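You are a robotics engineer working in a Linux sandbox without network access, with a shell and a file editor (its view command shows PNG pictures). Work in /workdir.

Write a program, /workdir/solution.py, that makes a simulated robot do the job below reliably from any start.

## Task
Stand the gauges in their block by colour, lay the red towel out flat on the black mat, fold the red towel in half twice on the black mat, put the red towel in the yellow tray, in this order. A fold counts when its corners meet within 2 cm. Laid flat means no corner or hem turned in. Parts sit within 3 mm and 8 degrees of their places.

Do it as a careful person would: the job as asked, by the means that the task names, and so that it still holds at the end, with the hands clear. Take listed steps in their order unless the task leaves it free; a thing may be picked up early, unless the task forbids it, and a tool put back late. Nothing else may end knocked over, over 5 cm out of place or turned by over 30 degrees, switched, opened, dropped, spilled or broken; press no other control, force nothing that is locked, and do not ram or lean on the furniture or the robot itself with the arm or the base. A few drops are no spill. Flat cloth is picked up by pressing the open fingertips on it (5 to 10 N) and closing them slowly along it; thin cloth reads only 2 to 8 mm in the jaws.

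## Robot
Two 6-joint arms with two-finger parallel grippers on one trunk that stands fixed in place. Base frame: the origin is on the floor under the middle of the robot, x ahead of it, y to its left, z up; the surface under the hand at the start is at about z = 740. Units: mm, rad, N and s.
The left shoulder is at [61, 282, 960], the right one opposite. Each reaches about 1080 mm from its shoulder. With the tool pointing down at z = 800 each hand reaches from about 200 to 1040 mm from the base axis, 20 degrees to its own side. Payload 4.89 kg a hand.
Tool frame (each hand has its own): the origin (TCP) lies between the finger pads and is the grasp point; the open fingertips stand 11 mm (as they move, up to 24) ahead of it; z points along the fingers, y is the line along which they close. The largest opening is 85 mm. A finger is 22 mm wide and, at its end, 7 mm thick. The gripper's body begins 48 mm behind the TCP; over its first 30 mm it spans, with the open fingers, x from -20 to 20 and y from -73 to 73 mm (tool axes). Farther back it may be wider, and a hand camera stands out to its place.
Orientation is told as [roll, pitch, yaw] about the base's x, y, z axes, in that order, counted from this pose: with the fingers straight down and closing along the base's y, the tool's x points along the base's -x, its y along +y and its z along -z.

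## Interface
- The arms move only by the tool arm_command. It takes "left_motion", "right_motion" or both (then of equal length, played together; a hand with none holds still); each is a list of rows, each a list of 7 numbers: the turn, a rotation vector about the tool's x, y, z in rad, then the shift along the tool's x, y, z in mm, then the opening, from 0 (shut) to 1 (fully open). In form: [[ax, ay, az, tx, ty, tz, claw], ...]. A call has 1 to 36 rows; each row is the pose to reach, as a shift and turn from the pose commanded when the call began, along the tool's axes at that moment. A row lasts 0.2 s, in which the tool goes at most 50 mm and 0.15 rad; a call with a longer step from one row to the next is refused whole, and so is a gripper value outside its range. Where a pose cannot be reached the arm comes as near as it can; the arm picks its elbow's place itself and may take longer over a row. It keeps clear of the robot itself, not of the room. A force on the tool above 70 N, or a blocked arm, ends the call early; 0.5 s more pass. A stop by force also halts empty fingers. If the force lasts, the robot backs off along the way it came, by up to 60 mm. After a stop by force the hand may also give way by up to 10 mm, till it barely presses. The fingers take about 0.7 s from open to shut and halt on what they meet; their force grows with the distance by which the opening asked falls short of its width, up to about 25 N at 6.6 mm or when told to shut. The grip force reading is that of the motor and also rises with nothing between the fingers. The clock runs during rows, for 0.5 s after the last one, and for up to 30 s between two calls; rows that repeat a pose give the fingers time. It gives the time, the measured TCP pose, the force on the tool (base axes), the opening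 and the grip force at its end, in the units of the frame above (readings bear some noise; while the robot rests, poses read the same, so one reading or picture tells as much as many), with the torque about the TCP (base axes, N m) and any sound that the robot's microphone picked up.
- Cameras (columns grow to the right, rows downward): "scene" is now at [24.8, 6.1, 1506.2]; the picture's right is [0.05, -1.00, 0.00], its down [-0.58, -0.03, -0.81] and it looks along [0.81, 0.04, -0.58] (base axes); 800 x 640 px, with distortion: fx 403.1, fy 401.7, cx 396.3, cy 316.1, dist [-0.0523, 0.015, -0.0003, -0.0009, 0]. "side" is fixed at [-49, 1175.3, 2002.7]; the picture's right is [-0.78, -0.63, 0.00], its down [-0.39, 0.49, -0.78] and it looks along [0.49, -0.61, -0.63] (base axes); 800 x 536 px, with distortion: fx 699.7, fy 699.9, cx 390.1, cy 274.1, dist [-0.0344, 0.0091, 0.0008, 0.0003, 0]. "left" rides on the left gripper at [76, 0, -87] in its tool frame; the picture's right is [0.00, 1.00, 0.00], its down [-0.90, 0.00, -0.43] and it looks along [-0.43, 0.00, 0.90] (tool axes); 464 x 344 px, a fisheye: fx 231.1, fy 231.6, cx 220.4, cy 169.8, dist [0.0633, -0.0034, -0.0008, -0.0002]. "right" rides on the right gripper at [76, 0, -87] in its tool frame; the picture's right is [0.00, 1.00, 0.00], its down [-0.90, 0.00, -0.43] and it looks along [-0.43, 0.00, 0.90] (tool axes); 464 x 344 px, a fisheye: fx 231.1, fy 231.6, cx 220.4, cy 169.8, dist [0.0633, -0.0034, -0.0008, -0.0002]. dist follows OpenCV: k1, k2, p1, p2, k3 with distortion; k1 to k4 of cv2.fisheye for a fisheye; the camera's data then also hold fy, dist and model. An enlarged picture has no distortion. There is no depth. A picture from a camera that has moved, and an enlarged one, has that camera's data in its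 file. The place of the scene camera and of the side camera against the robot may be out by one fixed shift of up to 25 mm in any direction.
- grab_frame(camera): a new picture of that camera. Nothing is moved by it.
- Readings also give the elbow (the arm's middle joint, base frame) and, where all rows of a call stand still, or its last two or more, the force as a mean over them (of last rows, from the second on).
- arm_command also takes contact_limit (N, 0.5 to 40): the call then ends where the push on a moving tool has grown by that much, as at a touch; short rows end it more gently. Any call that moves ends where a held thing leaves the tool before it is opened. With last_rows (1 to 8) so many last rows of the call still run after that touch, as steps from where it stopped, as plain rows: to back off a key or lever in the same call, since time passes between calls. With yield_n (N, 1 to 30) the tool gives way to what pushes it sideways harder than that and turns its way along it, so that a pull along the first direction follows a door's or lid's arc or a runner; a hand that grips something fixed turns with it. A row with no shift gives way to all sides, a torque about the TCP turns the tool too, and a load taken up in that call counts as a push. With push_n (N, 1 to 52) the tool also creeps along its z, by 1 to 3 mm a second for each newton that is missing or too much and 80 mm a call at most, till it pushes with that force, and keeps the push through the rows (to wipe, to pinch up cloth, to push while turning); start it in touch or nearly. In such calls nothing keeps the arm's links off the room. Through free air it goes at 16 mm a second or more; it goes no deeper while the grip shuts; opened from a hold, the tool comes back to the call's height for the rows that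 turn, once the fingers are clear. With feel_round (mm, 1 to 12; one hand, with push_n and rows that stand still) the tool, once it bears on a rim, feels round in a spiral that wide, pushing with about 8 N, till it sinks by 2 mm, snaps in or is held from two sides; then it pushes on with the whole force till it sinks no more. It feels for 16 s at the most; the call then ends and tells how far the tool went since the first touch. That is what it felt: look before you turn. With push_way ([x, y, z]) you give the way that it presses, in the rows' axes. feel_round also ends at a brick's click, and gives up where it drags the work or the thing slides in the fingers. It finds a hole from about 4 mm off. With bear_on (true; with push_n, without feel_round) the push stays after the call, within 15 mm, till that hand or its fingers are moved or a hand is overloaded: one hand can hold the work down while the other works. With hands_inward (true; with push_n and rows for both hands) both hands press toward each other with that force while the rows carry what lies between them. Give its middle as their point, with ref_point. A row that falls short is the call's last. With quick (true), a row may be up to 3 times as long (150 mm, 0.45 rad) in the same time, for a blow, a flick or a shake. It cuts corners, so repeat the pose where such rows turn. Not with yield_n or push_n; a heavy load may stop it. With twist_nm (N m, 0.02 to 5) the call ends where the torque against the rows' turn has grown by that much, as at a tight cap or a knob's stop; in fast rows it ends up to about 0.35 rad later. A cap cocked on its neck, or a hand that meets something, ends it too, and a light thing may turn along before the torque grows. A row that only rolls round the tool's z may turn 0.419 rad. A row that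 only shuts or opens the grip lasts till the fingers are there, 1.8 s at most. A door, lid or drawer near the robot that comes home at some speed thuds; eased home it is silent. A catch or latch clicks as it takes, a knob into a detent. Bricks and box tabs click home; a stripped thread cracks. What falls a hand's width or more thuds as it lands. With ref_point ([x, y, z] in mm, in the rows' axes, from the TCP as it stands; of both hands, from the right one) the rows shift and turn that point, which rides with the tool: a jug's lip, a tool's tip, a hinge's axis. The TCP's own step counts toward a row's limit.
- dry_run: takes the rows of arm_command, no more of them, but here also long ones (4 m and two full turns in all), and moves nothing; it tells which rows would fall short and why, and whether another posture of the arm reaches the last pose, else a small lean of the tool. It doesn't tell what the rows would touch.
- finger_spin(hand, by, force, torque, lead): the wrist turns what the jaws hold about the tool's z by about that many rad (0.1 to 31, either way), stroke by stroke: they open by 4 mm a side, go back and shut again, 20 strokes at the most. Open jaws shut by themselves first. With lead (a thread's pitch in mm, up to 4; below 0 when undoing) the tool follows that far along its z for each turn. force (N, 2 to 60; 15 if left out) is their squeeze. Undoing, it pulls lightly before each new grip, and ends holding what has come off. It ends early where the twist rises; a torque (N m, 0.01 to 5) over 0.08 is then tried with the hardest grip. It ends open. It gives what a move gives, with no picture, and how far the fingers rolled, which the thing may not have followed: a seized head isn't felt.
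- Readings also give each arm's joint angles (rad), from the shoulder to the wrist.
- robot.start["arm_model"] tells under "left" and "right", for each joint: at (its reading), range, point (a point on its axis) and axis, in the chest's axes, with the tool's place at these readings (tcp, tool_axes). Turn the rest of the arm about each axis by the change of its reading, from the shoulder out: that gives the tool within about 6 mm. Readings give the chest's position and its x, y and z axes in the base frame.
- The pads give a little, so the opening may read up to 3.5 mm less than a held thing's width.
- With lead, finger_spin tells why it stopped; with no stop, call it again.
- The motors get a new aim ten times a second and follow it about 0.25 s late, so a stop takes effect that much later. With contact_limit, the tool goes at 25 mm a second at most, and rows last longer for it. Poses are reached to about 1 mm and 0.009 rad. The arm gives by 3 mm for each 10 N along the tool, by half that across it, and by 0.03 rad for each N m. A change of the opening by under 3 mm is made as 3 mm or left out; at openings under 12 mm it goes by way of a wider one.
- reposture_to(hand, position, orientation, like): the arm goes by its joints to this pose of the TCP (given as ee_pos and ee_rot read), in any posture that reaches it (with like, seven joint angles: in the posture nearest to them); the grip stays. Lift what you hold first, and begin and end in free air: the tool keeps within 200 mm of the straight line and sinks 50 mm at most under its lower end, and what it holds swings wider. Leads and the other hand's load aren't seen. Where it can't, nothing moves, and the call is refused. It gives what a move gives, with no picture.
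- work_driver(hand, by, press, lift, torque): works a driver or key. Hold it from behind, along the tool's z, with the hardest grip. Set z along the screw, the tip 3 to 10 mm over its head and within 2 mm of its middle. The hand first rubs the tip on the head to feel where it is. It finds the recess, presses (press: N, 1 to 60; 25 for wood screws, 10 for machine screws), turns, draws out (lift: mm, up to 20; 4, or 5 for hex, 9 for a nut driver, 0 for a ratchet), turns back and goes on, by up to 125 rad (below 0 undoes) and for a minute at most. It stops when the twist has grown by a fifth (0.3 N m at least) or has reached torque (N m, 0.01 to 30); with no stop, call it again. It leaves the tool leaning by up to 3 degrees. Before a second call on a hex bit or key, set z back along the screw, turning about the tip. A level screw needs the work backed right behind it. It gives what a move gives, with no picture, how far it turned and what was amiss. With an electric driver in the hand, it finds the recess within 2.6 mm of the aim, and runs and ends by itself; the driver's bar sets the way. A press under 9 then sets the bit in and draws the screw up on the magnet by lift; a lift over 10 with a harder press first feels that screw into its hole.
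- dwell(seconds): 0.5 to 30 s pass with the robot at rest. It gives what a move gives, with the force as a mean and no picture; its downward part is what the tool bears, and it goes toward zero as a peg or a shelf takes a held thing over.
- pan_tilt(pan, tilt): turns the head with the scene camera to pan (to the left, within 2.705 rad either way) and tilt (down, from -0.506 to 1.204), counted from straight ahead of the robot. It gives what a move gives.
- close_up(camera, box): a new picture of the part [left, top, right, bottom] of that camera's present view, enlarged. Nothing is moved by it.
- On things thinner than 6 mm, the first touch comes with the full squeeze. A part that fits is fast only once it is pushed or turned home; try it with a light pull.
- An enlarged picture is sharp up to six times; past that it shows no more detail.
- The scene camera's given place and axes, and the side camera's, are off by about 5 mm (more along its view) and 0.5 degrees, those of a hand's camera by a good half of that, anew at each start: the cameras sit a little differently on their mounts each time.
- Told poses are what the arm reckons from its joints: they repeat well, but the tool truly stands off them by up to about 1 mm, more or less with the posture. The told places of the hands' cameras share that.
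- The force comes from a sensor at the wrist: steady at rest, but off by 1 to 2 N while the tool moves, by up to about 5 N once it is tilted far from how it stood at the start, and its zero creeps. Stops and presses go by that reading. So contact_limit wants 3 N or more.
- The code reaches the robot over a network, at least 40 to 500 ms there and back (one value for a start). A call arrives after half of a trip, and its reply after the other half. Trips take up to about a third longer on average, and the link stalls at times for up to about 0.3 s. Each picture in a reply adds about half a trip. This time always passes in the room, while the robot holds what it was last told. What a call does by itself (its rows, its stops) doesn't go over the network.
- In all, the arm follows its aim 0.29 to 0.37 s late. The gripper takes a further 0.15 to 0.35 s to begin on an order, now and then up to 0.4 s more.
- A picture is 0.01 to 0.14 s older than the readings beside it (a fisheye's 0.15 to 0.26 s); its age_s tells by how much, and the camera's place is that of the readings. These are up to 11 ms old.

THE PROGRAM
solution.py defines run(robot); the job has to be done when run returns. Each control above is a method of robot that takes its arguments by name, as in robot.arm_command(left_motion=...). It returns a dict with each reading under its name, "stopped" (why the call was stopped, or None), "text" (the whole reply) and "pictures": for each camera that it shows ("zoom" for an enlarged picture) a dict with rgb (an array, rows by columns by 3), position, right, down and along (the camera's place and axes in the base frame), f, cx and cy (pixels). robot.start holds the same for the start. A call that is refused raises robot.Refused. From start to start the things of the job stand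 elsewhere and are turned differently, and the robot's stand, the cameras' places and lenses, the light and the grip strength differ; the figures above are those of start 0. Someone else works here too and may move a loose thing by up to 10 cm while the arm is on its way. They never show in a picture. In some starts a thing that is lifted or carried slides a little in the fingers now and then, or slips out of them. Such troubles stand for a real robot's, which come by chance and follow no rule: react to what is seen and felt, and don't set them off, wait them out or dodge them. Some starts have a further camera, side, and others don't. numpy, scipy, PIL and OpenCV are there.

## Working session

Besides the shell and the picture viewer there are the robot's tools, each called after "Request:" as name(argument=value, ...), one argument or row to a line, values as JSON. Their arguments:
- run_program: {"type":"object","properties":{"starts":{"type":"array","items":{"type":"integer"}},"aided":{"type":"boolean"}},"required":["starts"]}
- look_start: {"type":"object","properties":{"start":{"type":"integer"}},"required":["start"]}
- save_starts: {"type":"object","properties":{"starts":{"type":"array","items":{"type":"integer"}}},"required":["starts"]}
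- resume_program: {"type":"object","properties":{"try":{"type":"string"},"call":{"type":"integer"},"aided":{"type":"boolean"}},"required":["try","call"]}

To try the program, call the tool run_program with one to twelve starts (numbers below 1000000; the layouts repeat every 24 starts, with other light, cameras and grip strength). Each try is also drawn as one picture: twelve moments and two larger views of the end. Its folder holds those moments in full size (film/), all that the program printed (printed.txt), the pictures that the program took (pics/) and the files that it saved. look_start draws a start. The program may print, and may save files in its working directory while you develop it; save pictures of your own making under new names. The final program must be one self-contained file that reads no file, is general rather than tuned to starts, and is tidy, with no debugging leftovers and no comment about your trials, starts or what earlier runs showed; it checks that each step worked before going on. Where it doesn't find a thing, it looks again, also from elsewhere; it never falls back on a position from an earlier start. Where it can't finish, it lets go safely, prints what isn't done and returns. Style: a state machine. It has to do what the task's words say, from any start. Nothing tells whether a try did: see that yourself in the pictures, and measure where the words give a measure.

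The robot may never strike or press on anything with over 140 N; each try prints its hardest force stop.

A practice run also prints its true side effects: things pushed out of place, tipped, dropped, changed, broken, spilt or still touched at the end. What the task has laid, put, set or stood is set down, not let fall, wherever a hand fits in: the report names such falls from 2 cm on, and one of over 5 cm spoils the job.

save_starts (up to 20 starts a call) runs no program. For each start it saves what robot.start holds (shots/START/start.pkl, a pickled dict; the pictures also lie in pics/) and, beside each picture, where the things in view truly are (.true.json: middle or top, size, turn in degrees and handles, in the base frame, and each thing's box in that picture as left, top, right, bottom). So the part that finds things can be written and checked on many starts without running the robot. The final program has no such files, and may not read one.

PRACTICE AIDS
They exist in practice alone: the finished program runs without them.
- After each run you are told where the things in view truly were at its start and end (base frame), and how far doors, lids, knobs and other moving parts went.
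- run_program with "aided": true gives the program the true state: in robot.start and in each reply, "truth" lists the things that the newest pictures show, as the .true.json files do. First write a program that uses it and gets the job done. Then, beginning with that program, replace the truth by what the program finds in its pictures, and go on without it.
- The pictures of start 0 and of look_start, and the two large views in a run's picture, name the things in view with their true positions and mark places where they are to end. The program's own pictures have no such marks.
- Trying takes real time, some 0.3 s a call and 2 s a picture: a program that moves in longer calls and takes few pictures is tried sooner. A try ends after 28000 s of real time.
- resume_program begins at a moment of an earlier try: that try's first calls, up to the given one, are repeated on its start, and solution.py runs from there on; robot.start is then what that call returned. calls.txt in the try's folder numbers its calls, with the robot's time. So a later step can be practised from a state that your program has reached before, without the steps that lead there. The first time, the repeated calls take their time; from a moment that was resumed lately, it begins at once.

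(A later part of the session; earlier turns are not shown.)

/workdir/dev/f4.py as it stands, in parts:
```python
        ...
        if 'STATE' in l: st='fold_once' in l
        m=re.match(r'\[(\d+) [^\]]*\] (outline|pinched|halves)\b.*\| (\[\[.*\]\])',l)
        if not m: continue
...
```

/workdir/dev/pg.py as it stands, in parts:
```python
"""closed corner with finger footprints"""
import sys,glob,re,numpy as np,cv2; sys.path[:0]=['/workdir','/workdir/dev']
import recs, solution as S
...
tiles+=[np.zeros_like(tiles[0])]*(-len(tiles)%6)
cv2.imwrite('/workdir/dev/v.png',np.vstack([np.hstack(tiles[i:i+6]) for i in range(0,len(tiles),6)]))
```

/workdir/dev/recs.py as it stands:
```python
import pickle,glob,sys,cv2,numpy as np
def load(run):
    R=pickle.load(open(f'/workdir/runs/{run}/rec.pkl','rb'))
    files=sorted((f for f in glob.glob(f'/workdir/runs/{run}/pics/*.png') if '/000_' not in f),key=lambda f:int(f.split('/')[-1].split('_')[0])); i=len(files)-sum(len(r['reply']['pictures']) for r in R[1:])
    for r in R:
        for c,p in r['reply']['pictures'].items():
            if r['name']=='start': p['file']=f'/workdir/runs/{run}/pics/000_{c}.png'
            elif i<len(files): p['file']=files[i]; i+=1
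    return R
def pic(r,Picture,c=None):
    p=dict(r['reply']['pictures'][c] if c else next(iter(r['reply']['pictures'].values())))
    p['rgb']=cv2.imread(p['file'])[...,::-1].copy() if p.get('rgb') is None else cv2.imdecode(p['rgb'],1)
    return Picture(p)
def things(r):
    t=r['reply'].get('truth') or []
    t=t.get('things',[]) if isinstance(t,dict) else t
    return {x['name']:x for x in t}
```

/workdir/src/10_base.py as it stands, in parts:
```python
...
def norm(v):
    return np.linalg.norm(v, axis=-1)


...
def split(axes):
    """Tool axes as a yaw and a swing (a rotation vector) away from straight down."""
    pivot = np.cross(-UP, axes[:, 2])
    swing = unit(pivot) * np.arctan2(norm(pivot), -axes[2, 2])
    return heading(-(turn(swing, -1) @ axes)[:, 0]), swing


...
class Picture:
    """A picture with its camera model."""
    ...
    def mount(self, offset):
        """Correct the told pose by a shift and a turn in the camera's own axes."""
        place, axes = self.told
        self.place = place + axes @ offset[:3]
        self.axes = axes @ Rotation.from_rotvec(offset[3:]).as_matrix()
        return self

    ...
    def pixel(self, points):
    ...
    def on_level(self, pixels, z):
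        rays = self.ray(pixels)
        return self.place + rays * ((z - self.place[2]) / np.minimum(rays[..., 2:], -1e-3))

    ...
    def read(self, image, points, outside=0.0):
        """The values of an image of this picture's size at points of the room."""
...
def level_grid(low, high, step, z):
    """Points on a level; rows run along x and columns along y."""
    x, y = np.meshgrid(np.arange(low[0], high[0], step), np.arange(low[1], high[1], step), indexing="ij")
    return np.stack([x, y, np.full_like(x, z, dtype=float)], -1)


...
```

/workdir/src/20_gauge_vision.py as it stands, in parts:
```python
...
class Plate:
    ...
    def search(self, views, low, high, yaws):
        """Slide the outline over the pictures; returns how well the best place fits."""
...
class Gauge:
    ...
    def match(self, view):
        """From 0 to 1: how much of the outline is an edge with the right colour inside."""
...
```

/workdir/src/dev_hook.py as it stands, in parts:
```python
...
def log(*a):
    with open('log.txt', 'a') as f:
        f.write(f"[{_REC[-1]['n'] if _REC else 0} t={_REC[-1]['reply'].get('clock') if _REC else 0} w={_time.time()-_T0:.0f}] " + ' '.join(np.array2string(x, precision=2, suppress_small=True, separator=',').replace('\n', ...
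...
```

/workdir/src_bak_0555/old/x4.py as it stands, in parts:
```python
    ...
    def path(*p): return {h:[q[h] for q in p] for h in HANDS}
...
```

```bash
cd /workdir && for d in runs/045_start{73,74,76,77,78,80,82}; do echo "== $d"; grep -h STATE $d/log.txt | sed -E 's/\[([0-9]+) t=([0-9]+)[^ ]* w=([0-9]+)\] STATE /\2:/' | grep -v -E "move_gauge|judge_towel" | tr '\n' ' '; tail -1 $d/log.txt | cut -c1-30; done; ls runs/045_start73 runs/045_start73/pics | head -30
```

```text
== runs/045_start73
0:find_places [23 t=None w=64] STATE survey_gauges 352:check_gauges [167 t=None w=538] STATE find_towel [171 t=None w=551] STATE open_towel 541:lay_towel [233 t=None w=1404] STATE smooth_towel [239 t=None w=1447] STATE fold_once [248 t=None w=1610] STATE fold_again [259 t=None w=1822] STATE judge_packet [259 t=None w=1822] STATE stow_towel [272 t=None w=2013] STATE check_tray [272 t=None w=2013] stowed ERR
== runs/045_start74
0:find_places [23 t=None w=68] STATE survey_gauges 290:check_gauges [150 t=None w=445] STATE find_towel [154 t=None w=456] STATE open_towel 470:lay_towel [216 t=None w=1219] STATE smooth_towel [222 t=None w=1262] STATE fold_once [231 t=None w=1419] STATE fold_again [242 t=None w=1576] STATE judge_packet [242 t=None w=1576] STATE stow_towel [255 t=None w=1752] STATE check_tray [255 t=None w=1752] stowed ERR
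== runs/045_start76
0:find_places [23 t=None w=62] STATE survey_gauges 308:check_gauges [167 t=None w=449] STATE find_towel [171 t=None w=461] STATE open_towel 488:lay_towel [224 t=None w=1165] STATE smooth_towel [230 t=None w=1202] STATE fold_once [239 t=None w=1348] STATE fold_again [250 t=None w=1496] STATE judge_packet [250 t=None w=1496] STATE stow_towel [263 t=None w=1668] STATE check_tray [263 t=None w=1668] stowed ERR
== runs/045_start77
0:find_places [23 t=None w=67] STATE survey_gauges 309:check_gauges [148 t=None w=469] STATE find_towel [152 t=None w=481] STATE open_towel 510:lay_towel [205 t=None w=1251] STATE smooth_towel [211 t=None w=1290] STATE smooth_towel [217 t=None w=1332] STATE turn_out_corners [226 t=None w=1379] STATE turn_out_corners [234 t=None w=1424] STATE smooth_towel [240 t=None w=1459] STATE smooth_towel [246 t=None w=1493] STATE open_towel 707:find_towel [260 t=None w=1617] STATE open_towel 803:lay_towel [291 t=None w=2085] STATE smooth_towel [297 t=None w=2133] STATE turn_out_corners [307 t=None w=2184] STATE turn_out_corners [316 t=None w=2228] STATE open_towel 988:lay_towel [347 t=None w=2574] STATE smooth_towel [353 t=None w=2621] STATE turn_out_corners [359 t=None w=2648] STATE fold_once [368 t=None w=2773] STATE fold_again [379 t=None w=2942] STATE judge_packet [379 t=None w=2942] STATE stow_towel [392 t=None w=3123] STATE check_tray [392 t=None w=3123] stowed ERR
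== runs/045_start78
0:find_places [23 t=None w=62] STATE survey_gauges 348:check_gauges [169 t=None w=521] STATE find_towel [173 t=None w=534] STATE open_towel 553:lay_towel [226 t=None w=1396] STATE open_towel 671:lay_towel [266 t=None w=1978] STATE smooth_towel [272 t=None w=2019] STATE turn_out_corners [278 t=None w=2056] STATE smooth_towel [284 t=None w=2101] STATE smooth_towel [290 t=None w=2141] STATE open_towel 829:lay_towel [304 t=None w=2298] STATE smooth_towel [310 t=None w=2322] STATE smooth_towel [316 t=None w=2348] STATE smooth_towel [322 t=None w=2384] STATE smooth_towel [328 t=None w=2417] STATE open_towel 961:lay_towel [342 t=None w=2568] STATE smooth_towel [348 t=None w=2605] STATE open_towel 1036:lay_towel [362 t=None w=2739] STATE smooth_towel [368 t=None w=2774] STATE fold_once [377 t=None w=2896] STATE fold_again [388 t=None w=3070] STATE judge_packet [388 t=None w=3070] STATE stow_towel [401 t=None w=3260] STATE check_tray [401 t=None w=3260] stowed ERR
== runs/045_start80
0:find_places [23 t=None w=58] STATE survey_gauges 330:check_gauges [168 t=None w=480] STATE find_towel [172 t=None w=494] STATE open_towel 419:lay_towel [202 t=None w=843] STATE smooth_towel [208 t=None w=875] STATE fold_once [218 t=None w=1021] STATE fold_again [229 t=None w=1148] STATE judge_packet [229 t=None w=1148] STATE stow_towel [242 t=None w=1295] STATE check_tray [242 t=None w=1295] stowed ERR
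== runs/045_start82
0:find_places [23 t=None w=57] STATE survey_gauges 274:check_gauges [150 t=None w=411] STATE find_towel [154 t=None w=420] STATE open_towel 368:lay_towel [184 t=None w=811] STATE smooth_towel [190 t=None w=843] STATE fold_once 457:find_towel [206 t=None w=996] STATE open_towel 588:lay_towel [257 t=None w=1659] STATE open_towel 661:lay_towel [271 t=None w=1838] STATE smooth_towel [277 t=None w=1883] STATE turn_out_corners [283 t=None w=1909] STATE fold_once [292 t=None w=2046] STATE fold_again [303 t=None w=2214] STATE judge_packet [303 t=None w=2214] STATE stow_towel [316 t=None w=2318] STATE check_tray [316 t=None w=2318] stowed ERR
runs/045_start73:
calls.txt
film
film.png
log.txt
pics
printed.txt
rec.pkl
solution.py

runs/045_start73/pics:
000_left.json
000_left.png
000_right.json
000_right.png
000_scene.json
000_scene.png
000_side.json
000_side.png
003_scene.json
003_scene.png
005_zoom.json
005_zoom.png
008_zoom.json
008_zoom.png
010_zoom.json
010_zoom.png
013_zoom.json
013_zoom.png
015_zoom.json
```

```bash
cd /workdir && cat > dev/pq.py <<'EOF'
"""rectified pictures at a log key, with true corners: pq.py key half runs..."""
import sys,glob,re,numpy as np,cv2; sys.path[:0]=['/workdir','/workdir/dev']
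import recs, solution as S
key=sys.argv[1]; half=float(sys.argv[2]); tiles=[]; px=260
for run in sys.argv[3:]:
  for f in sorted(glob.glob(f'/workdir/runs/{run}*/log.txt')):
    name=f.split('/')[-2]; R=None; c=None
    for l in open(f):
        m=re.search(r'\| (\[\[.*\]\])',l)
        if m: c=np.array(eval(m[1]),float)
        m=re.match(r'\[(\d+) [^\]]*\] ('+key+')',l)
        if not m or c is None: continue
        R=R or recs.load(name); n=int(m[1])
        if 'zoom' not in R[n]['reply']['pictures']: continue
        z=dict(R[n]['reply']['pictures']['zoom']); z['rgb']=cv2.imread(z['file'])[:,:,::-1]; v=S.Picture(z)
        seat=[x for x in open(f) if '] block ' in x]
        if seat and key!='stowed': v.mount(np.array(eval(seat[0].split('seat')[1].rsplit(']',1)[0]+']'))/[1,1,1,57,57,57])
        p=c.mean(0); st=2*half/px
        if half>100 and key!='STATE fold_once': p=p+[55,-95,0] if key=='twice' else p+[60,-60,0]
        g=S.level_grid(p[:2]-half,p[:2]+half-1e-3,st,745); im=np.clip(v.read(v.rgb,g)[::-1,::-1,::-1]*1.5,0,255).astype(np.uint8).copy()
        for q in c:
            q=((v.on_level(v.pixel(q),745)-g[-1,-1])/-st)[1::-1]; cv2.circle(im,tuple(q.astype(int)),2,(0,255,0),-1)
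        cv2.putText(im,f"{name[-2:]}:{n} e{np.linalg.norm(c[:,None]-c,axis=2).max():.0f}",(2,14),0,0.5,(0,255,255),1); tiles.append(im[:px,:px])
tiles+=[np.zeros_like(tiles[0])]*(-len(tiles)%6)
cv2.imwrite('/workdir/dev/v.png',np.vstack([np.hstack(tiles[i:i+6]) for i in range(0,len(tiles),6)]))
EOF
python3 dev/pq.py twice 130 045_start
```

```text
(no output)
```

View /workdir/dev/v.png

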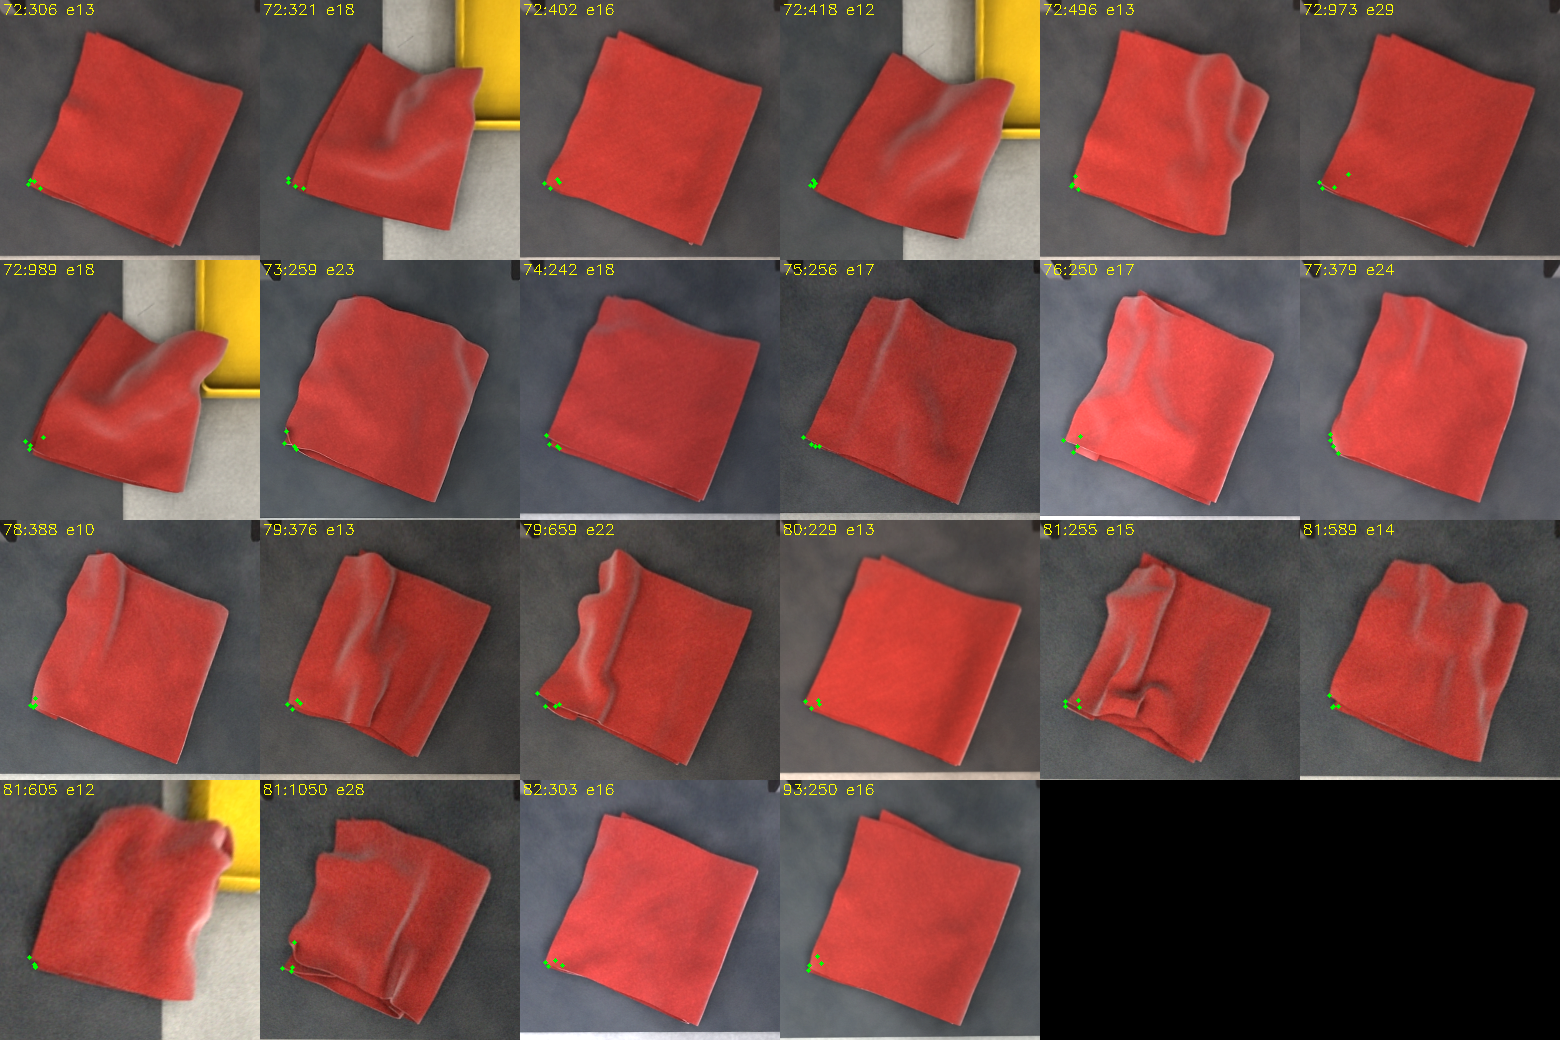

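```bash
cd /workdir && cat > dev/f5.py <<'EOF'
"""absolute corner motion through the flip, fold axes"""
import sys,re,glob,numpy as np
def R2(a): return np.array([[np.cos(a),-np.sin(a),0],[np.sin(a),np.cos(a),0],[0,0,1]])
A=R2(-0.42)
for run in sys.argv[1:]:
  for f in sorted(glob.glob(f'/workdir/runs/{run}_start*/log.txt')):
    name=f.split('/')[-2]
    for l in open(f):
        m=re.match(r'\[(\d+) [^\]]*\] (outline|once|clamped|laid|far released|unclamped|withdrawn)\b.*\| (\[\[.*\]\])',l)
        if not m: continue
        c=np.array(eval(m[3]),float); k=m[2]
        if k=='outline':
            if float(l.split()[-1])>0.95: flat=c
            continue
        if k=='once':
            o=np.argsort(-flat[:,1]); L=sorted(o[:2],key=lambda i:flat[i,0]); Rr=sorted(o[2:],key=lambda i:flat[i,0])
            ids=[Rr[1],Rr[0],L[0],L[1]]; B0=c[ids[3]]; print(name[-2:],m[1],end=' ')
            print('once T,2',((c[ids[:2]]-B0)@A).round().astype(int).tolist()); continue
        if k=='far released': continue
        print('    %-10s'%k,' '.join('%4d,%4d,%3d |'%tuple(x.round()) for x in (c[ids]-B0)@A), l.split('] ',1)[1].split('|')[0][len(k):] if k in('clamped','laid') else '')
EOF
python3 dev/f5.py 045 | cut -c1-170 | head -100
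```

```text
72 295 once T,2 [[7, -327, -15], [1, -328, -15]]
    clamped       4,-329,  1 |   -2,-331,  2 |   -5,  -8,  0 |    0,   0,  0 |  [ 570.8,-108.9, 744.1] 2.40 [-1.8, 1.8,-2. ] 
    laid          9,  -1, 30 |    2,  -5, 32 |   -4, -11,  0 |   -1,  -1,  0 |  ERR2=34 2.40 [-0.15,-0.01,-0.15] [-0.18,-0.39, 0.62] 
    unclamped     7,  -3, 26 |    2,  -4, 27 |   -4, -11,  0 |   -1,  -1,  0 | 
    withdrawn    -1,  -1,  8 |   -5,   0,  5 |   -4, -11,  0 |    0,  -2,  0 | 
72 391 once T,2 [[-4, -325, -9], [-9, -321, 5]]
    clamped      -4,-326, -1 |   -9,-324,  0 |   -2,   0,  0 |    0,   0,  0 |  [ 570.9,-109. , 742.9] 2.70 [-2.4, 1.6,-2.5] 
    laid          2,   5, 33 |   -4,  -4, 32 |   -2,  -4,  1 |   -1,  -1,  0 |  ERR2=34 3.30 [0.48,0.99,0.05] [-0.08,-0.22,-0.88] 
    unclamped    -3,   3, 27 |   -7,  -4, 28 |   -2,  -4,  1 |   -1,  -1,  0 | 
    withdrawn    -8,   4, 13 |  -11,   0,  4 |   -2,  -4,  1 |   -1,  -1,  0 | 
72 485 once T,2 [[-4, -326, -8], [-8, -329, -7]]
    clamped      -5,-327,  0 |   -7,-330,  1 |  -11,  -6,  4 |    0,   0,  0 |  [ 571.6,-109.3, 743.4] 2.40 [-2.2, 1.2,-1.9] 
    laid          1,  -2, 31 |   -3,  -7, 32 |  -11, -10,  6 |    0,  -2,  0 |  ERR2=32 2.70 [ 0.56,-0.2 , 0.05] [-0.13,-0.14, 0.12] 
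    unclamped    -2,  -4, 26 |   -6,  -7, 27 |  -11, -10,  7 |   -1,  -3,  0 | 
    withdrawn   -10,  -5,  3 |  -11,  -4,  1 |  -12, -11,  0 |   -1,  -3,  0 | 
72 962 once T,2 [[-11, -312, -32], [-13, -310, -30]]
    clamped     -15,-314, -9 |  -19,-315, -8 |  -17,   9, -4 |    0,   0,  0 |  [ 570.9,-108.3, 744.1] 2.70 [-3.3, 1.7,-1.6] 
    laid        -10,  12, 23 |  -15,   6, 24 |  -17,   6, -7 |    0,  -2, -2 |  ERR2=31 2.70 [-0.23,-0.38, 0.65] [-0.34, 0.  ,-0.08] 
    unclamped    -8,   7, 25 |  -14,   4, 23 |  -18,   4,-10 |    0,  -4, -6 | 
    withdrawn   -18,  12,  8 |  -22,   8,  5 |  -18,   4,-10 |    0,  -4, -8 | 
73 248 once T,2 [[10, -321, -24], [0, -325, -8]]
    clamped      11,-321, -7 |    0,-327, -5 |   -3,  -7,  8 |    0,  -1,  0 |  [ 571.5,-162.4, 742. ] 3.20 [-1.2, 1.5,-2.2] 
    laid         15,  -4, 20 |    5,  -3, 25 |   -2, -12,  8 |   -2,  -4, -1 |  ERR2=27 3.20 [-0.35,-0.32, 0.15] [-0.45,-0.33,-0.31] 
    unclamped    18,  -3, 24 |    1,  -1, 22 |   -5, -10,  4 |   -2,  -4, -2 | 
    withdrawn    10,   0, 17 |   -3,   4,  2 |   -3, -11,  7 |   -2,  -4, -3 | 
74 231 once T,2 [[18, -326, -13], [5, -322, -10]]
    clamped      15,-327, -1 |    2,-323,  0 |   -3,   0,  2 |    0,   0,  0 |  [ 570.4,-112.9, 742.1] 2.50 [ 3.2,-2.6,-2.2] 
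    laid         19,   9, 28 |    6,  -2, 32 |   -2,  -8,  3 |   -1,  -5,  0 |  ERR2=37 2.50 [-0.48, 0.15, 0.25] [-0.04,-0.12, 1.24] 
    unclamped    10,   3, 28 |    3,  -3, 28 |   -2,  -8,  3 |   -1,  -5,  0 | 
    withdrawn     5,   6, 11 |   -2,   2,  4 |   -2,  -8,  1 |   -1,  -5,  0 | 
75 245 once T,2 [[8, -327, -11], [5, -320, -9]]
    clamped       6,-328,  0 |    3,-323,  1 |   -2,   4,  2 |    0,   0,  0 |  [571.1,-41.5,743.1] 2.90 [-3.2,-1.4,-0.8] 
    laid         13,   8, 34 |    7,  -3, 33 |   -1,   1,  2 |    0,  -2,  0 |  ERR2=38 2.90 [-0.46,-0.01, 0.55] [-0.48,-0.25,-0.53] 
    unclamped    12,   8, 34 |    7,  -3, 31 |   -1,   1,  2 |    0,  -2,  0 | 
    withdrawn     2,  11, 11 |   -1,   2,  9 |   -1,   1,  2 |    0,  -2,  0 | 
76 239 once T,2 [[-3, -324, -12], [-12, -322, -6]]
    clamped      -4,-326, -2 |  -12,-323, -1 |  -10,   1, -1 |    0,   0,  0 |  [ 572.1,-160.6, 743.1] 2.40 [-0.8,-1.2,-1.9] 
    laid          2,   4, 30 |   -7,  -6, 32 |  -10,  -2, -1 |    0,   0, -1 |  ERR2=34 2.40 [0.13,0.33,0.35] [-0.04,-0.32, 0.29] 
    unclamped    -2,   5, 27 |  -10,  -4, 28 |  -10,  -2, -1 |    0,   0, -1 | 
    withdrawn   -10,  11,  6 |  -17,  -1,  0 |  -10,  -2,  0 |    0,   0, -1 | 
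77 368 once T,2 [[-4, -326, -3], [6, -337, -7]]
    clamped      -7,-328, -6 |    5,-337, -5 |  -10, -17,  8 |    0,   0,  0 |  [ 570.9,-169.8, 742.5] 2.40 [0.4,0.8,1.7] 
    laid         -1, -12, 26 |    7,  -8, 20 |   -8, -26, 10 |   -2,  -8, -1 |  ERR2=27 2.40 [-0.14, 0.42, 0.75] [-0.54, 0.62, 0.29] 
    unclamped    -6, -10, 21 |    6,  -4, 14 |   -9, -24,  6 |   -2,  -8, -2 | 
    withdrawn    -6, -13, -4 |    3,  -5, -3 |  -10, -23,  5 |   -2,  -8, -3 | 
78 377 once T,2 [[-4, -325, -10], [-6, -326, -8]]
    clamped      -4,-325, -6 |   -5,-327, -5 |   -7,  -2,  5 |    0,   0,  0 |  [ 571.1,-109.4, 741.5] 2.50 [0.3,1.1,2. ] 
    laid          3,  -1, 28 |   -1,  -5, 28 |   -5,  -6,  6 |    0,  -2,  1 |  ERR2=27 2.90 [-0.39,-0.49,-0.25] [0.03,0.21,0.22] 
    unclamped    -3,   3, 25 |   -5,  -6, 24 |   -6,  -5,  3 |    0,  -2,  1 | 
    withdrawn    -9,   0, -3 |  -10,  -4,  0 |   -7,  -4, -2 |   -1,  -1, -3 | 
79 277 once T,2 [[-19, -304, -15], [-30, -315, -24]]
79 365 once T,2 [[1, -325, -13], [-5, -320, -6]]
    clamped      -2,-325, -1 |   -6,-320,  0 |   -2,  -2,  1 |    0,   0,  0 |  [ 572.7,-107.2, 742.3] 2.40 [-2. , 0.8,-0.5] 
    laid          6,   7, 33 |   -1,  -4, 32 |   -1,  -5,  1 |    0,   0,  0 |  ERR2=35 2.80 [ 0.09, 0.12,-0.35] [-0.31, 0.2 , 0.02] 
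    unclamped    -1,   6, 28 |   -3,  -5, 27 |   -1,  -5,  1 |    0,   0,  0 | 
    withdrawn    -7,   7,  1 |  -10,   0,  1 |   -1,  -5,  1 |    0,   0,  0 | 
79 648 once T,2 [[6, -323, -17], [-4, -316, -23]]
    clamped       4,-325, -5 |   -9,-319, -4 |   -7,   3,  3 |    0,   0,  0 |  [ 572.6,-109.8, 743.9] 2.40 [-1.8, 2. ,-0.2] 
    laid          9,  11, 23 |   -3,  -3, 28 |   -3,   2,  5 |    1,  -1,  2 |  ERR2=26 2.40 [ 0.77,-0.07, 0.45] [0.24,0.86,0.32] 
    unclamped     7,  14, 22 |   -3,  -1, 26 |   -3,   2,  2 |    0,   0, -1 | 
    withdrawn     2,  18, 12 |   -6,   6, 14 |   -3,   2,  3 |    0,   0, -1 | 
80 218 once T,2 [[5, -325, -22], [0, -323, -18]]
    clamped      -1,-329,  0 |   -5,-325,  1 |   -4,  -2,  2 |    0,   0,  0 |  [ 568.8,-103.2, 743.6] 2.80 [-1.6,-2.3,-1.6] 
    laid          5,   6, 35 |   -1,  -4, 34 |   -3,  -5,  2 |    0,  -2,  0 |  ERR2=36 2.80 [-0.28, 0.79, 0.65] [-0.27,-0.25, 0.62] 
    unclamped     4,   3, 34 |   -2,  -4, 30 |   -3,  -5,  2 |    0,  -2,  0 | 
    withdrawn    -6,   6,  8 |  -10,   0,  3 |   -3,  -5,  1 |    0,  -2,  0 | 
81 244 once T,2 [[0, -328, -14], [-5, -327, -17]]
    clamped      -3,-329,  0 |  -11,-328,  1 |   -6,  -4,  0 |    0,   0,  0 |  [ 571.1,-109.6, 743.3] 2.90 [2.2,0.8,2.4] 
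    laid          1,  -1, 32 |   -6,  -8, 35 |   -6,  -6,  1 |   -1,  -1,  0 |  ERR2=36 2.90 [-0.4 , 0.08, 0.65] [ 0.09,-0.33,-0.88] 
    unclamped    -2,  -1, 29 |   -7,  -8, 33 |   -6,  -6,  1 |   -1,  -1,  0 | 
    withdrawn    -6,   6,  8 |  -10,   3, 11 |   -6,  -6,  2 |   -1,  -1,  0 | 
81 433 once T,2 [[-1, -321, -18], [3, -343, 4]]
81 578 once T,2 [[12, -325, -5], [-1, -318, -3]]
    clamped      12,-325, -3 |   -1,-318, -2 |   -1,   5,  2 |    0,   0,  0 |  [ 571.6,-117.9, 743.8] 2.40 [ 1.6,-0.2, 3.1] 
    laid         16,   7, 26 |    3,  -7, 30 |   -2,  -1,  3 |   -1,  -4,  0 |  ERR2=33 2.90 [-0.08,-0.16, 0.85] [0.11,0.01,0.84] 
    unclamped    10,   7, 22 |    1,  -6, 25 |   -2,  -1,  3 |   -1,  -4,  1 | 
    withdrawn     6,   8,  1 |   -3,   0,  2 |   -2,   0,  0 |   -1,  -4, -2 | 
81 1039 once T,2 [[20, -320, -18], [-2, -326, -7]]
    clamped      22,-316, -3 |   -3,-327, -2 |   -4,  -6, 14 |    0,   0,  0 |  [ 571.1,-114.3, 740.8] 3.20 [1.6,0.1,3.1] 
    laid         23,  -6, 18 |    2,  -4, 33 |   -4,  -9, 15 |   -1,  -3,  0 |  ERR2=33 3.20 [-0.4 , 0.08,-0.25] [-0.18,-0.06,-0.18] 
    unclamped    26,  -5, 21 |   -1,  -4, 28 |   -6,  -7,  9 |   -1,  -3,  0 | 
    withdrawn    22,  -1, 16 |   -4,  -1, 17 |   -4,  -7, 11 |   -1,  -3,  0 | 
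82 199 once T,2 [[23, -326, -2], [-5, -299, -36]]
82 292 once T,2 [[-1, -326, -18], [-3, -325, -17]]
    clamped      -3,-328, -7 |   -5,-327, -6 |   -3,  -7, -2 |    0,   0,  0 |  [ 571.8,-107.7, 742.7] 3.20 [5.4,2.4,0.1] 
    laid          5,   4, 30 |    1,  -2, 29 |   -3,  -9, -1 |    1,  -2,  1 |  ERR2=34 3.20 [ 0.02,-0.62, 0.15] [-0.75, 0.21,-1.08] 
    unclamped     1,   5, 25 |   -2,  -2, 25 |   -3,  -9, -1 |    0,  -2,  1 | 
    withdrawn    -6,   7,  1 |   -9,   4, -1 |   -3,  -8, -3 |   -1,   0, -3 | 
93 239 once T,2 [[-8, -323, -9], [-10, -329, -9]]
    clamped      -9,-326,  0 |  -12,-328,  1 |   -5,  -7,  0 |    0,   0,  0 |  [ 571. ,-155.6, 742.5] 2.80 [-3.1,-2.4,-0.7] 
    laid         -3,   0, 33 |   -7,  -4, 34 |   -4,  -9,  0 |   -1,  -1,  0 |  ERR2=35 2.80 [ 0.18,-0.13,-0.45] [ 0.35, 0.44,-1.01] 
    unclamped    -7,  -2, 29 |  -10,  -4, 29 |   -5,  -9,  0 |   -1,  -1,  0 | 
    withdrawn   -12,   0,  5 |  -17,   0,  3 |   -5,  -8,  0 |   -1,  -1,  0 | 
```

```bash
cd /workdir && python3 - <<'EOF'
import sys; sys.path[:0]=['/workdir','/workdir/dev']
import recs,cv2,numpy as np
t=[]
for run,n in (('045_start79',365),('045_start79',376),('045_start81',244),('045_start81',255),('045_start80',218),('045_start80',229)):
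    R=recs.load(run); im=cv2.imread(R[n]['reply']['pictures']['zoom']['file']); im=cv2.resize(im,(520,int(520*im.shape[0]/im.shape[1]))); t.append(cv2.copyMakeBorder(np.clip(im*1.4,0,255).astype(np.uint8),0,max(0,440-im.shape[0]),0,0,0)[:440])
cv2.imwrite('dev/v.png',np.vstack([np.hstack(t[0::2]),np.hstack(t[1::2])]))
EOF
```

```text
(no output)
```

View /workdir/dev/v.png

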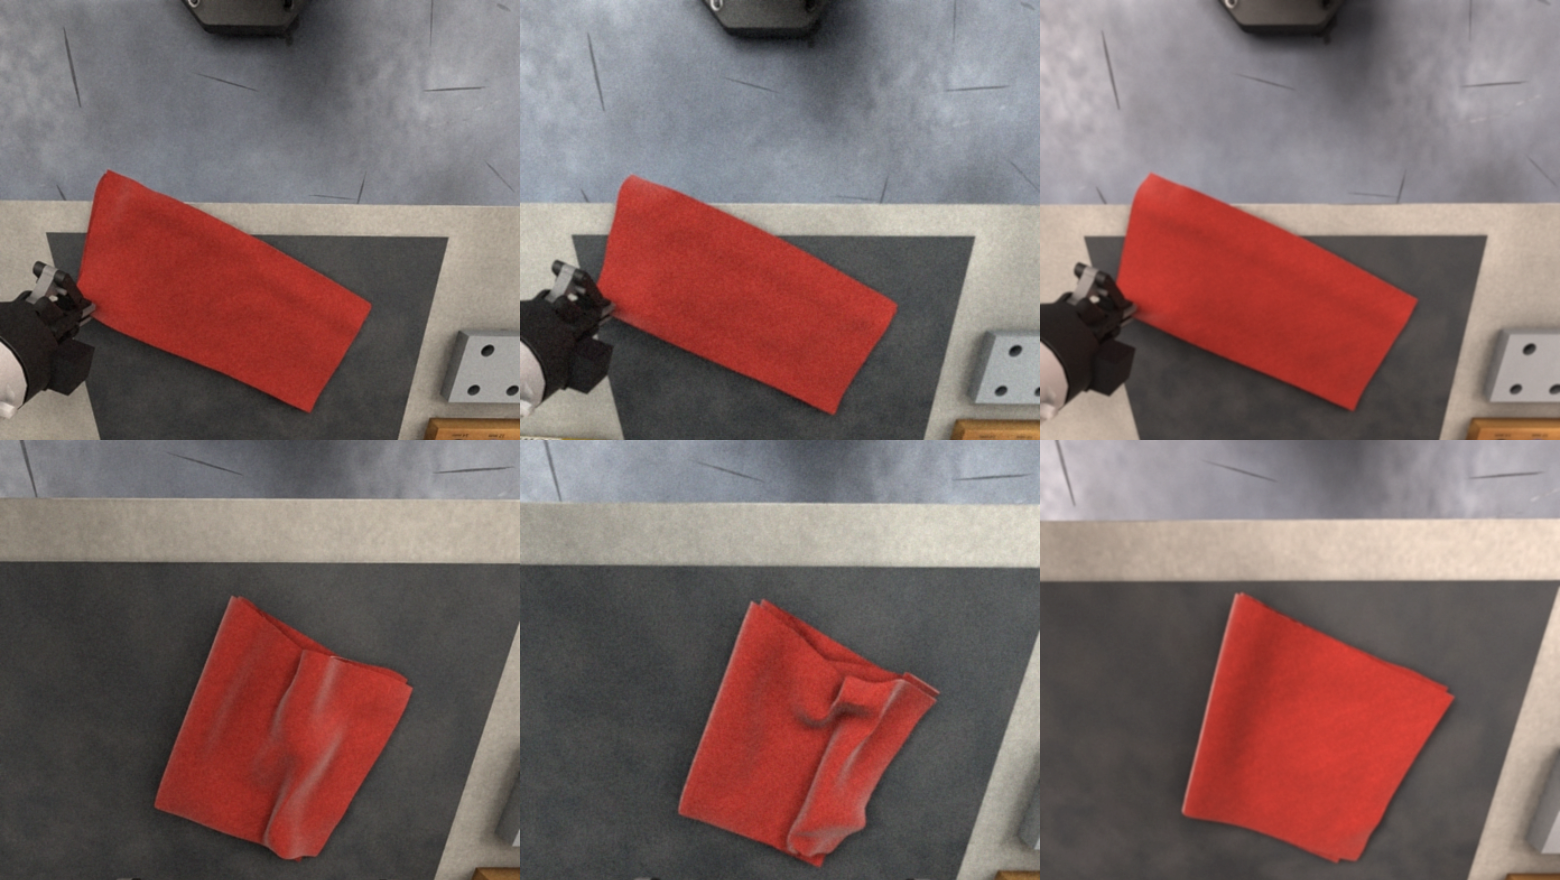

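```bash
cd /workdir && cat > dev/f6.py <<'EOF'
"""fold-1 pinch: inset and offset against how far the corners moved"""
import sys,re,glob,numpy as np
rows=[]
for f in sorted(glob.glob('/workdir/runs/0*_start*/log.txt')):
    name=f.split('/')[-2]; st=False; flat=None
    if int(name[:3])<30: continue
    for l in open(f):
        if 'STATE' in l: st='fold_once' in l
        m=re.match(r'\[(\d+) [^\]]*\] (outline|pinched)\b.*\| (\[\[.*\]\])',l)
        if not m: continue
        c=np.array(eval(m[3]),float)
        if m[2]=='outline' and not st: flat=c
        if not st or flat is None or m[2]!='pinched': continue
        st=False
        o=np.argsort(-flat[:,1]); L=sorted(o[:2],key=lambda i:flat[i,0]); Rr=sorted(o[2:],key=lambda i:flat[i,0])
        tips=[np.array(eval(x)) for x in re.findall(r'array\((\[.*?\])\)',l)]; ws=re.findall(r'\]\), ([\d.]+)\)',l)
        a=flat[L[1]]+flat[Rr[1]]-flat[L[0]]-flat[Rr[0]]; a[2]=0; a/=np.linalg.norm(a); b=np.array([-a[1],a[0],0])
        s=f"{name[:3]}:{name[-2:]:>2} {m[1]:>4} own{L[0]} x{flat[:,0].mean():.0f} y{flat[:,1].mean():4.0f} yaw{np.arctan2(a[1],a[0]):5.2f}"
        for t,p,sg,w in zip(tips,(L,Rr),(1,-1),ws):
            n=(c[p[0]]-flat[p[0]])@a; fa=-(c[p[1]]-flat[p[1]])@a
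            bad=max(n,fa)>27 or min(n,fa)<11
            s+=' | in %2.0f off %4.1f n %3.0f f %3.0f z %2.0f %2.0f w%s %s'%(-(t-flat[p].mean(0))@b*sg,(t-flat[p].mean(0))@a,n,fa,flat[p[0],2]-743,flat[p[1],2]-743,w,'BAD' if bad else '   ')
            rows.append((sg,bad,-(t-flat[p].mean(0))@b*sg))
        if 'BAD' in s or len(sys.argv)>1: print(s)
r=np.array(rows)
for sg in (1,-1):
    q=r[r[:,0]==sg]; print(sg,len(q),q[:,1].sum(),'inset good',q[q[:,1]==0,2].mean().round(1),q[q[:,1]==0,2].std().round(1),'bad',q[q[:,1]==1,2].mean().round(1))
EOF
python3 dev/f6.py
```

```text
030:27   99 own2 x823 y 133 yaw-0.02 | in 21 off -3.5 n  31 f  23 z  0  0 w2.3 BAD | in 23 off -0.6 n  20 f  19 z  0  7 w2.3    
030:35   80 own0 x822 y 138 yaw-0.06 | in 19 off -0.4 n  36 f  17 z  0  0 w2.4 BAD | in 18 off -1.1 n  18 f  20 z  0  4 w2.4    
031:34   63 own2 x832 y  42 yaw-0.01 | in 20 off  1.2 n  19 f  18 z  0  1 w2.3     | in 19 off  6.3 n  14 f  30 z  0  1 w2.3 BAD
031:34   99 own2 x838 y  43 yaw-0.07 | in 18 off  0.8 n  20 f  18 z  0  1 w2.3     | in 20 off  3.1 n  22 f  32 z  0  0 w2.3 BAD
031:47  199 own2 x810 y  64 yaw-0.04 | in 18 off  2.3 n  19 f  18 z  3  0 w3.3     | in 17 off -0.8 n  19 f  36 z 10  6 w2.3 BAD
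036:50  241 own3 x807 y  61 yaw-0.00 | in 17 off  1.5 n  21 f  16 z 10  4 w2.3     | in 19 off  8.5 n  25 f  30 z 11 15 w2.6 BAD
036:52   96 own2 x840 y -50 yaw 0.11 | in 20 off -1.2 n  18 f  19 z  0  0 w2.4     | in 21 off -6.1 n  30 f   6 z  5  0 w2.4 BAD
036:52  168 own2 x821 y -13 yaw 0.07 | in 18 off -0.8 n  19 f  21 z  1  0 w2.4     | in 21 off -4.0 n  31 f   4 z  0  0 w2.4 BAD
038:41  111 own2 x820 y  58 yaw 0.02 | in 18 off  4.2 n  21 f  33 z  0  0 w2.4 BAD | in 21 off  1.4 n  20 f  19 z  2  5 w2.4    
038:42  155 own0 x818 y  98 yaw-0.00 | in 12 off  9.5 n  15 f  31 z  2 18 w2.3 BAD | in 19 off -1.6 n  19 f  21 z 11  0 w2.3    
043:60  220 own2 x843 y -24 yaw 0.02 | in 20 off -1.3 n  18 f  17 z  0  2 w2.3     | in 22 off  0.9 n  19 f  40 z  0  3 w2.3 BAD
045:77  362 own1 x831 y -28 yaw 0.04 | in 20 off -2.8 n  19 f  18 z 11  0 w2.4     | in 19 off  0.2 n  35 f  25 z  3  0 w2.4 BAD
045:79  271 own0 x817 y  28 yaw-0.02 | in 16 off  3.3 n  11 f  29 z  0  0 w2.4 BAD | in 22 off  2.2 n  19 f  31 z  0  6 w2.8 BAD
045:79  642 own2 x834 y  32 yaw-0.01 | in 20 off  4.1 n  21 f  20 z  5  0 w2.4     | in 17 off  2.4 n  20 f  35 z  0  5 w2.4 BAD
045:81  427 own1 x840 y  22 yaw 0.09 | in 20 off -0.9 n  19 f  20 z  1  7 w2.4     | in 16 off -0.5 n  31 f  18 z  8 13 w3.2 BAD
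045:82  193 own2 x819 y  38 yaw-0.08 | in 17 off  0.8 n  20 f  21 z  0 12 w2.5     | in 19 off  0.6 n   3 f  32 z  0  5 w2.5 BAD
1 76 5.0 inset good 19.1 2.1 bad 17.3
-1 76 12.0 inset good 19.3 2.2 bad 19.3
```

```bash
cd /workdir && cat > dev/fl.py <<'EOF'
"""flat-stage pictures: fl.py runs...  (first pass only)"""
import sys,glob,re,numpy as np,cv2; sys.path[:0]=['/workdir','/workdir/dev']
import recs, solution as S
tiles=[]; px=195; half=215
for run in sys.argv[1:]:
  for f in sorted(glob.glob(f'/workdir/runs/{run}*/log.txt')):
    name=f.split('/')[-2]; R=None; c=None; last=None
    for l in open(f):
        m=re.search(r'\| (\[\[.*\]\]) ([\d.]+)',l)
        if m: c=np.array(eval(m[1]),float); op=m[2]
        if '] quad' in l: last=int(l[1:].split()[0]); continue
        m=re.match(r'\[(\d+) [^\]]*\] STATE (\w+)',l)
        if not m or last is None or int(m[1])!=last: continue
        n=last; last=None
        R=R or recs.load(name)
        z=dict(R[n]['reply']['pictures']['zoom']); z['rgb']=cv2.imread(z['file'])[:,:,::-1]; v=S.Picture(z)
        if float(op)>0.55:
            p=c.mean(0); st=2*half/px
            g=S.level_grid(p[:2]-half,p[:2]+half-1e-3,st,745); im=np.clip(v.read(v.rgb,g)[::-1,::-1,::-1]*1.5,0,255).astype(np.uint8).copy()
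            for q0 in c:
                q=((v.on_level(v.pixel(q0),745)-g[-1,-1])/-st)[1::-1]; cv2.circle(im,tuple(q.astype(int)),2,(0,255,0),-1)
                if q0[2]>747: cv2.putText(im,str(int(q0[2]-743)),tuple((q*0.8+px*0.1-5).astype(int)),0,0.4,(255,255,255),1)
            cv2.putText(im,f"{name[-2:]}:{n} {op}",(40,80),0,0.45,(0,255,255),1); cv2.putText(im,m[2][:9],(50,110),0,0.45,(0,255,255),1); tiles.append(im[:px,:px])
        if m[2]=='fold_once': break
tiles+=[np.zeros_like(tiles[0])]*(-len(tiles)%8)
cv2.imwrite('/workdir/dev/v.png',np.vstack([np.hstack(tiles[i:i+8]) for i in range(0,len(tiles),8)]))
EOF
python3 dev/fl.py 045_start72 045_start75 045_start77 045_start78 045_start79 045_start81 045_start93
```

```text
(no output)
```

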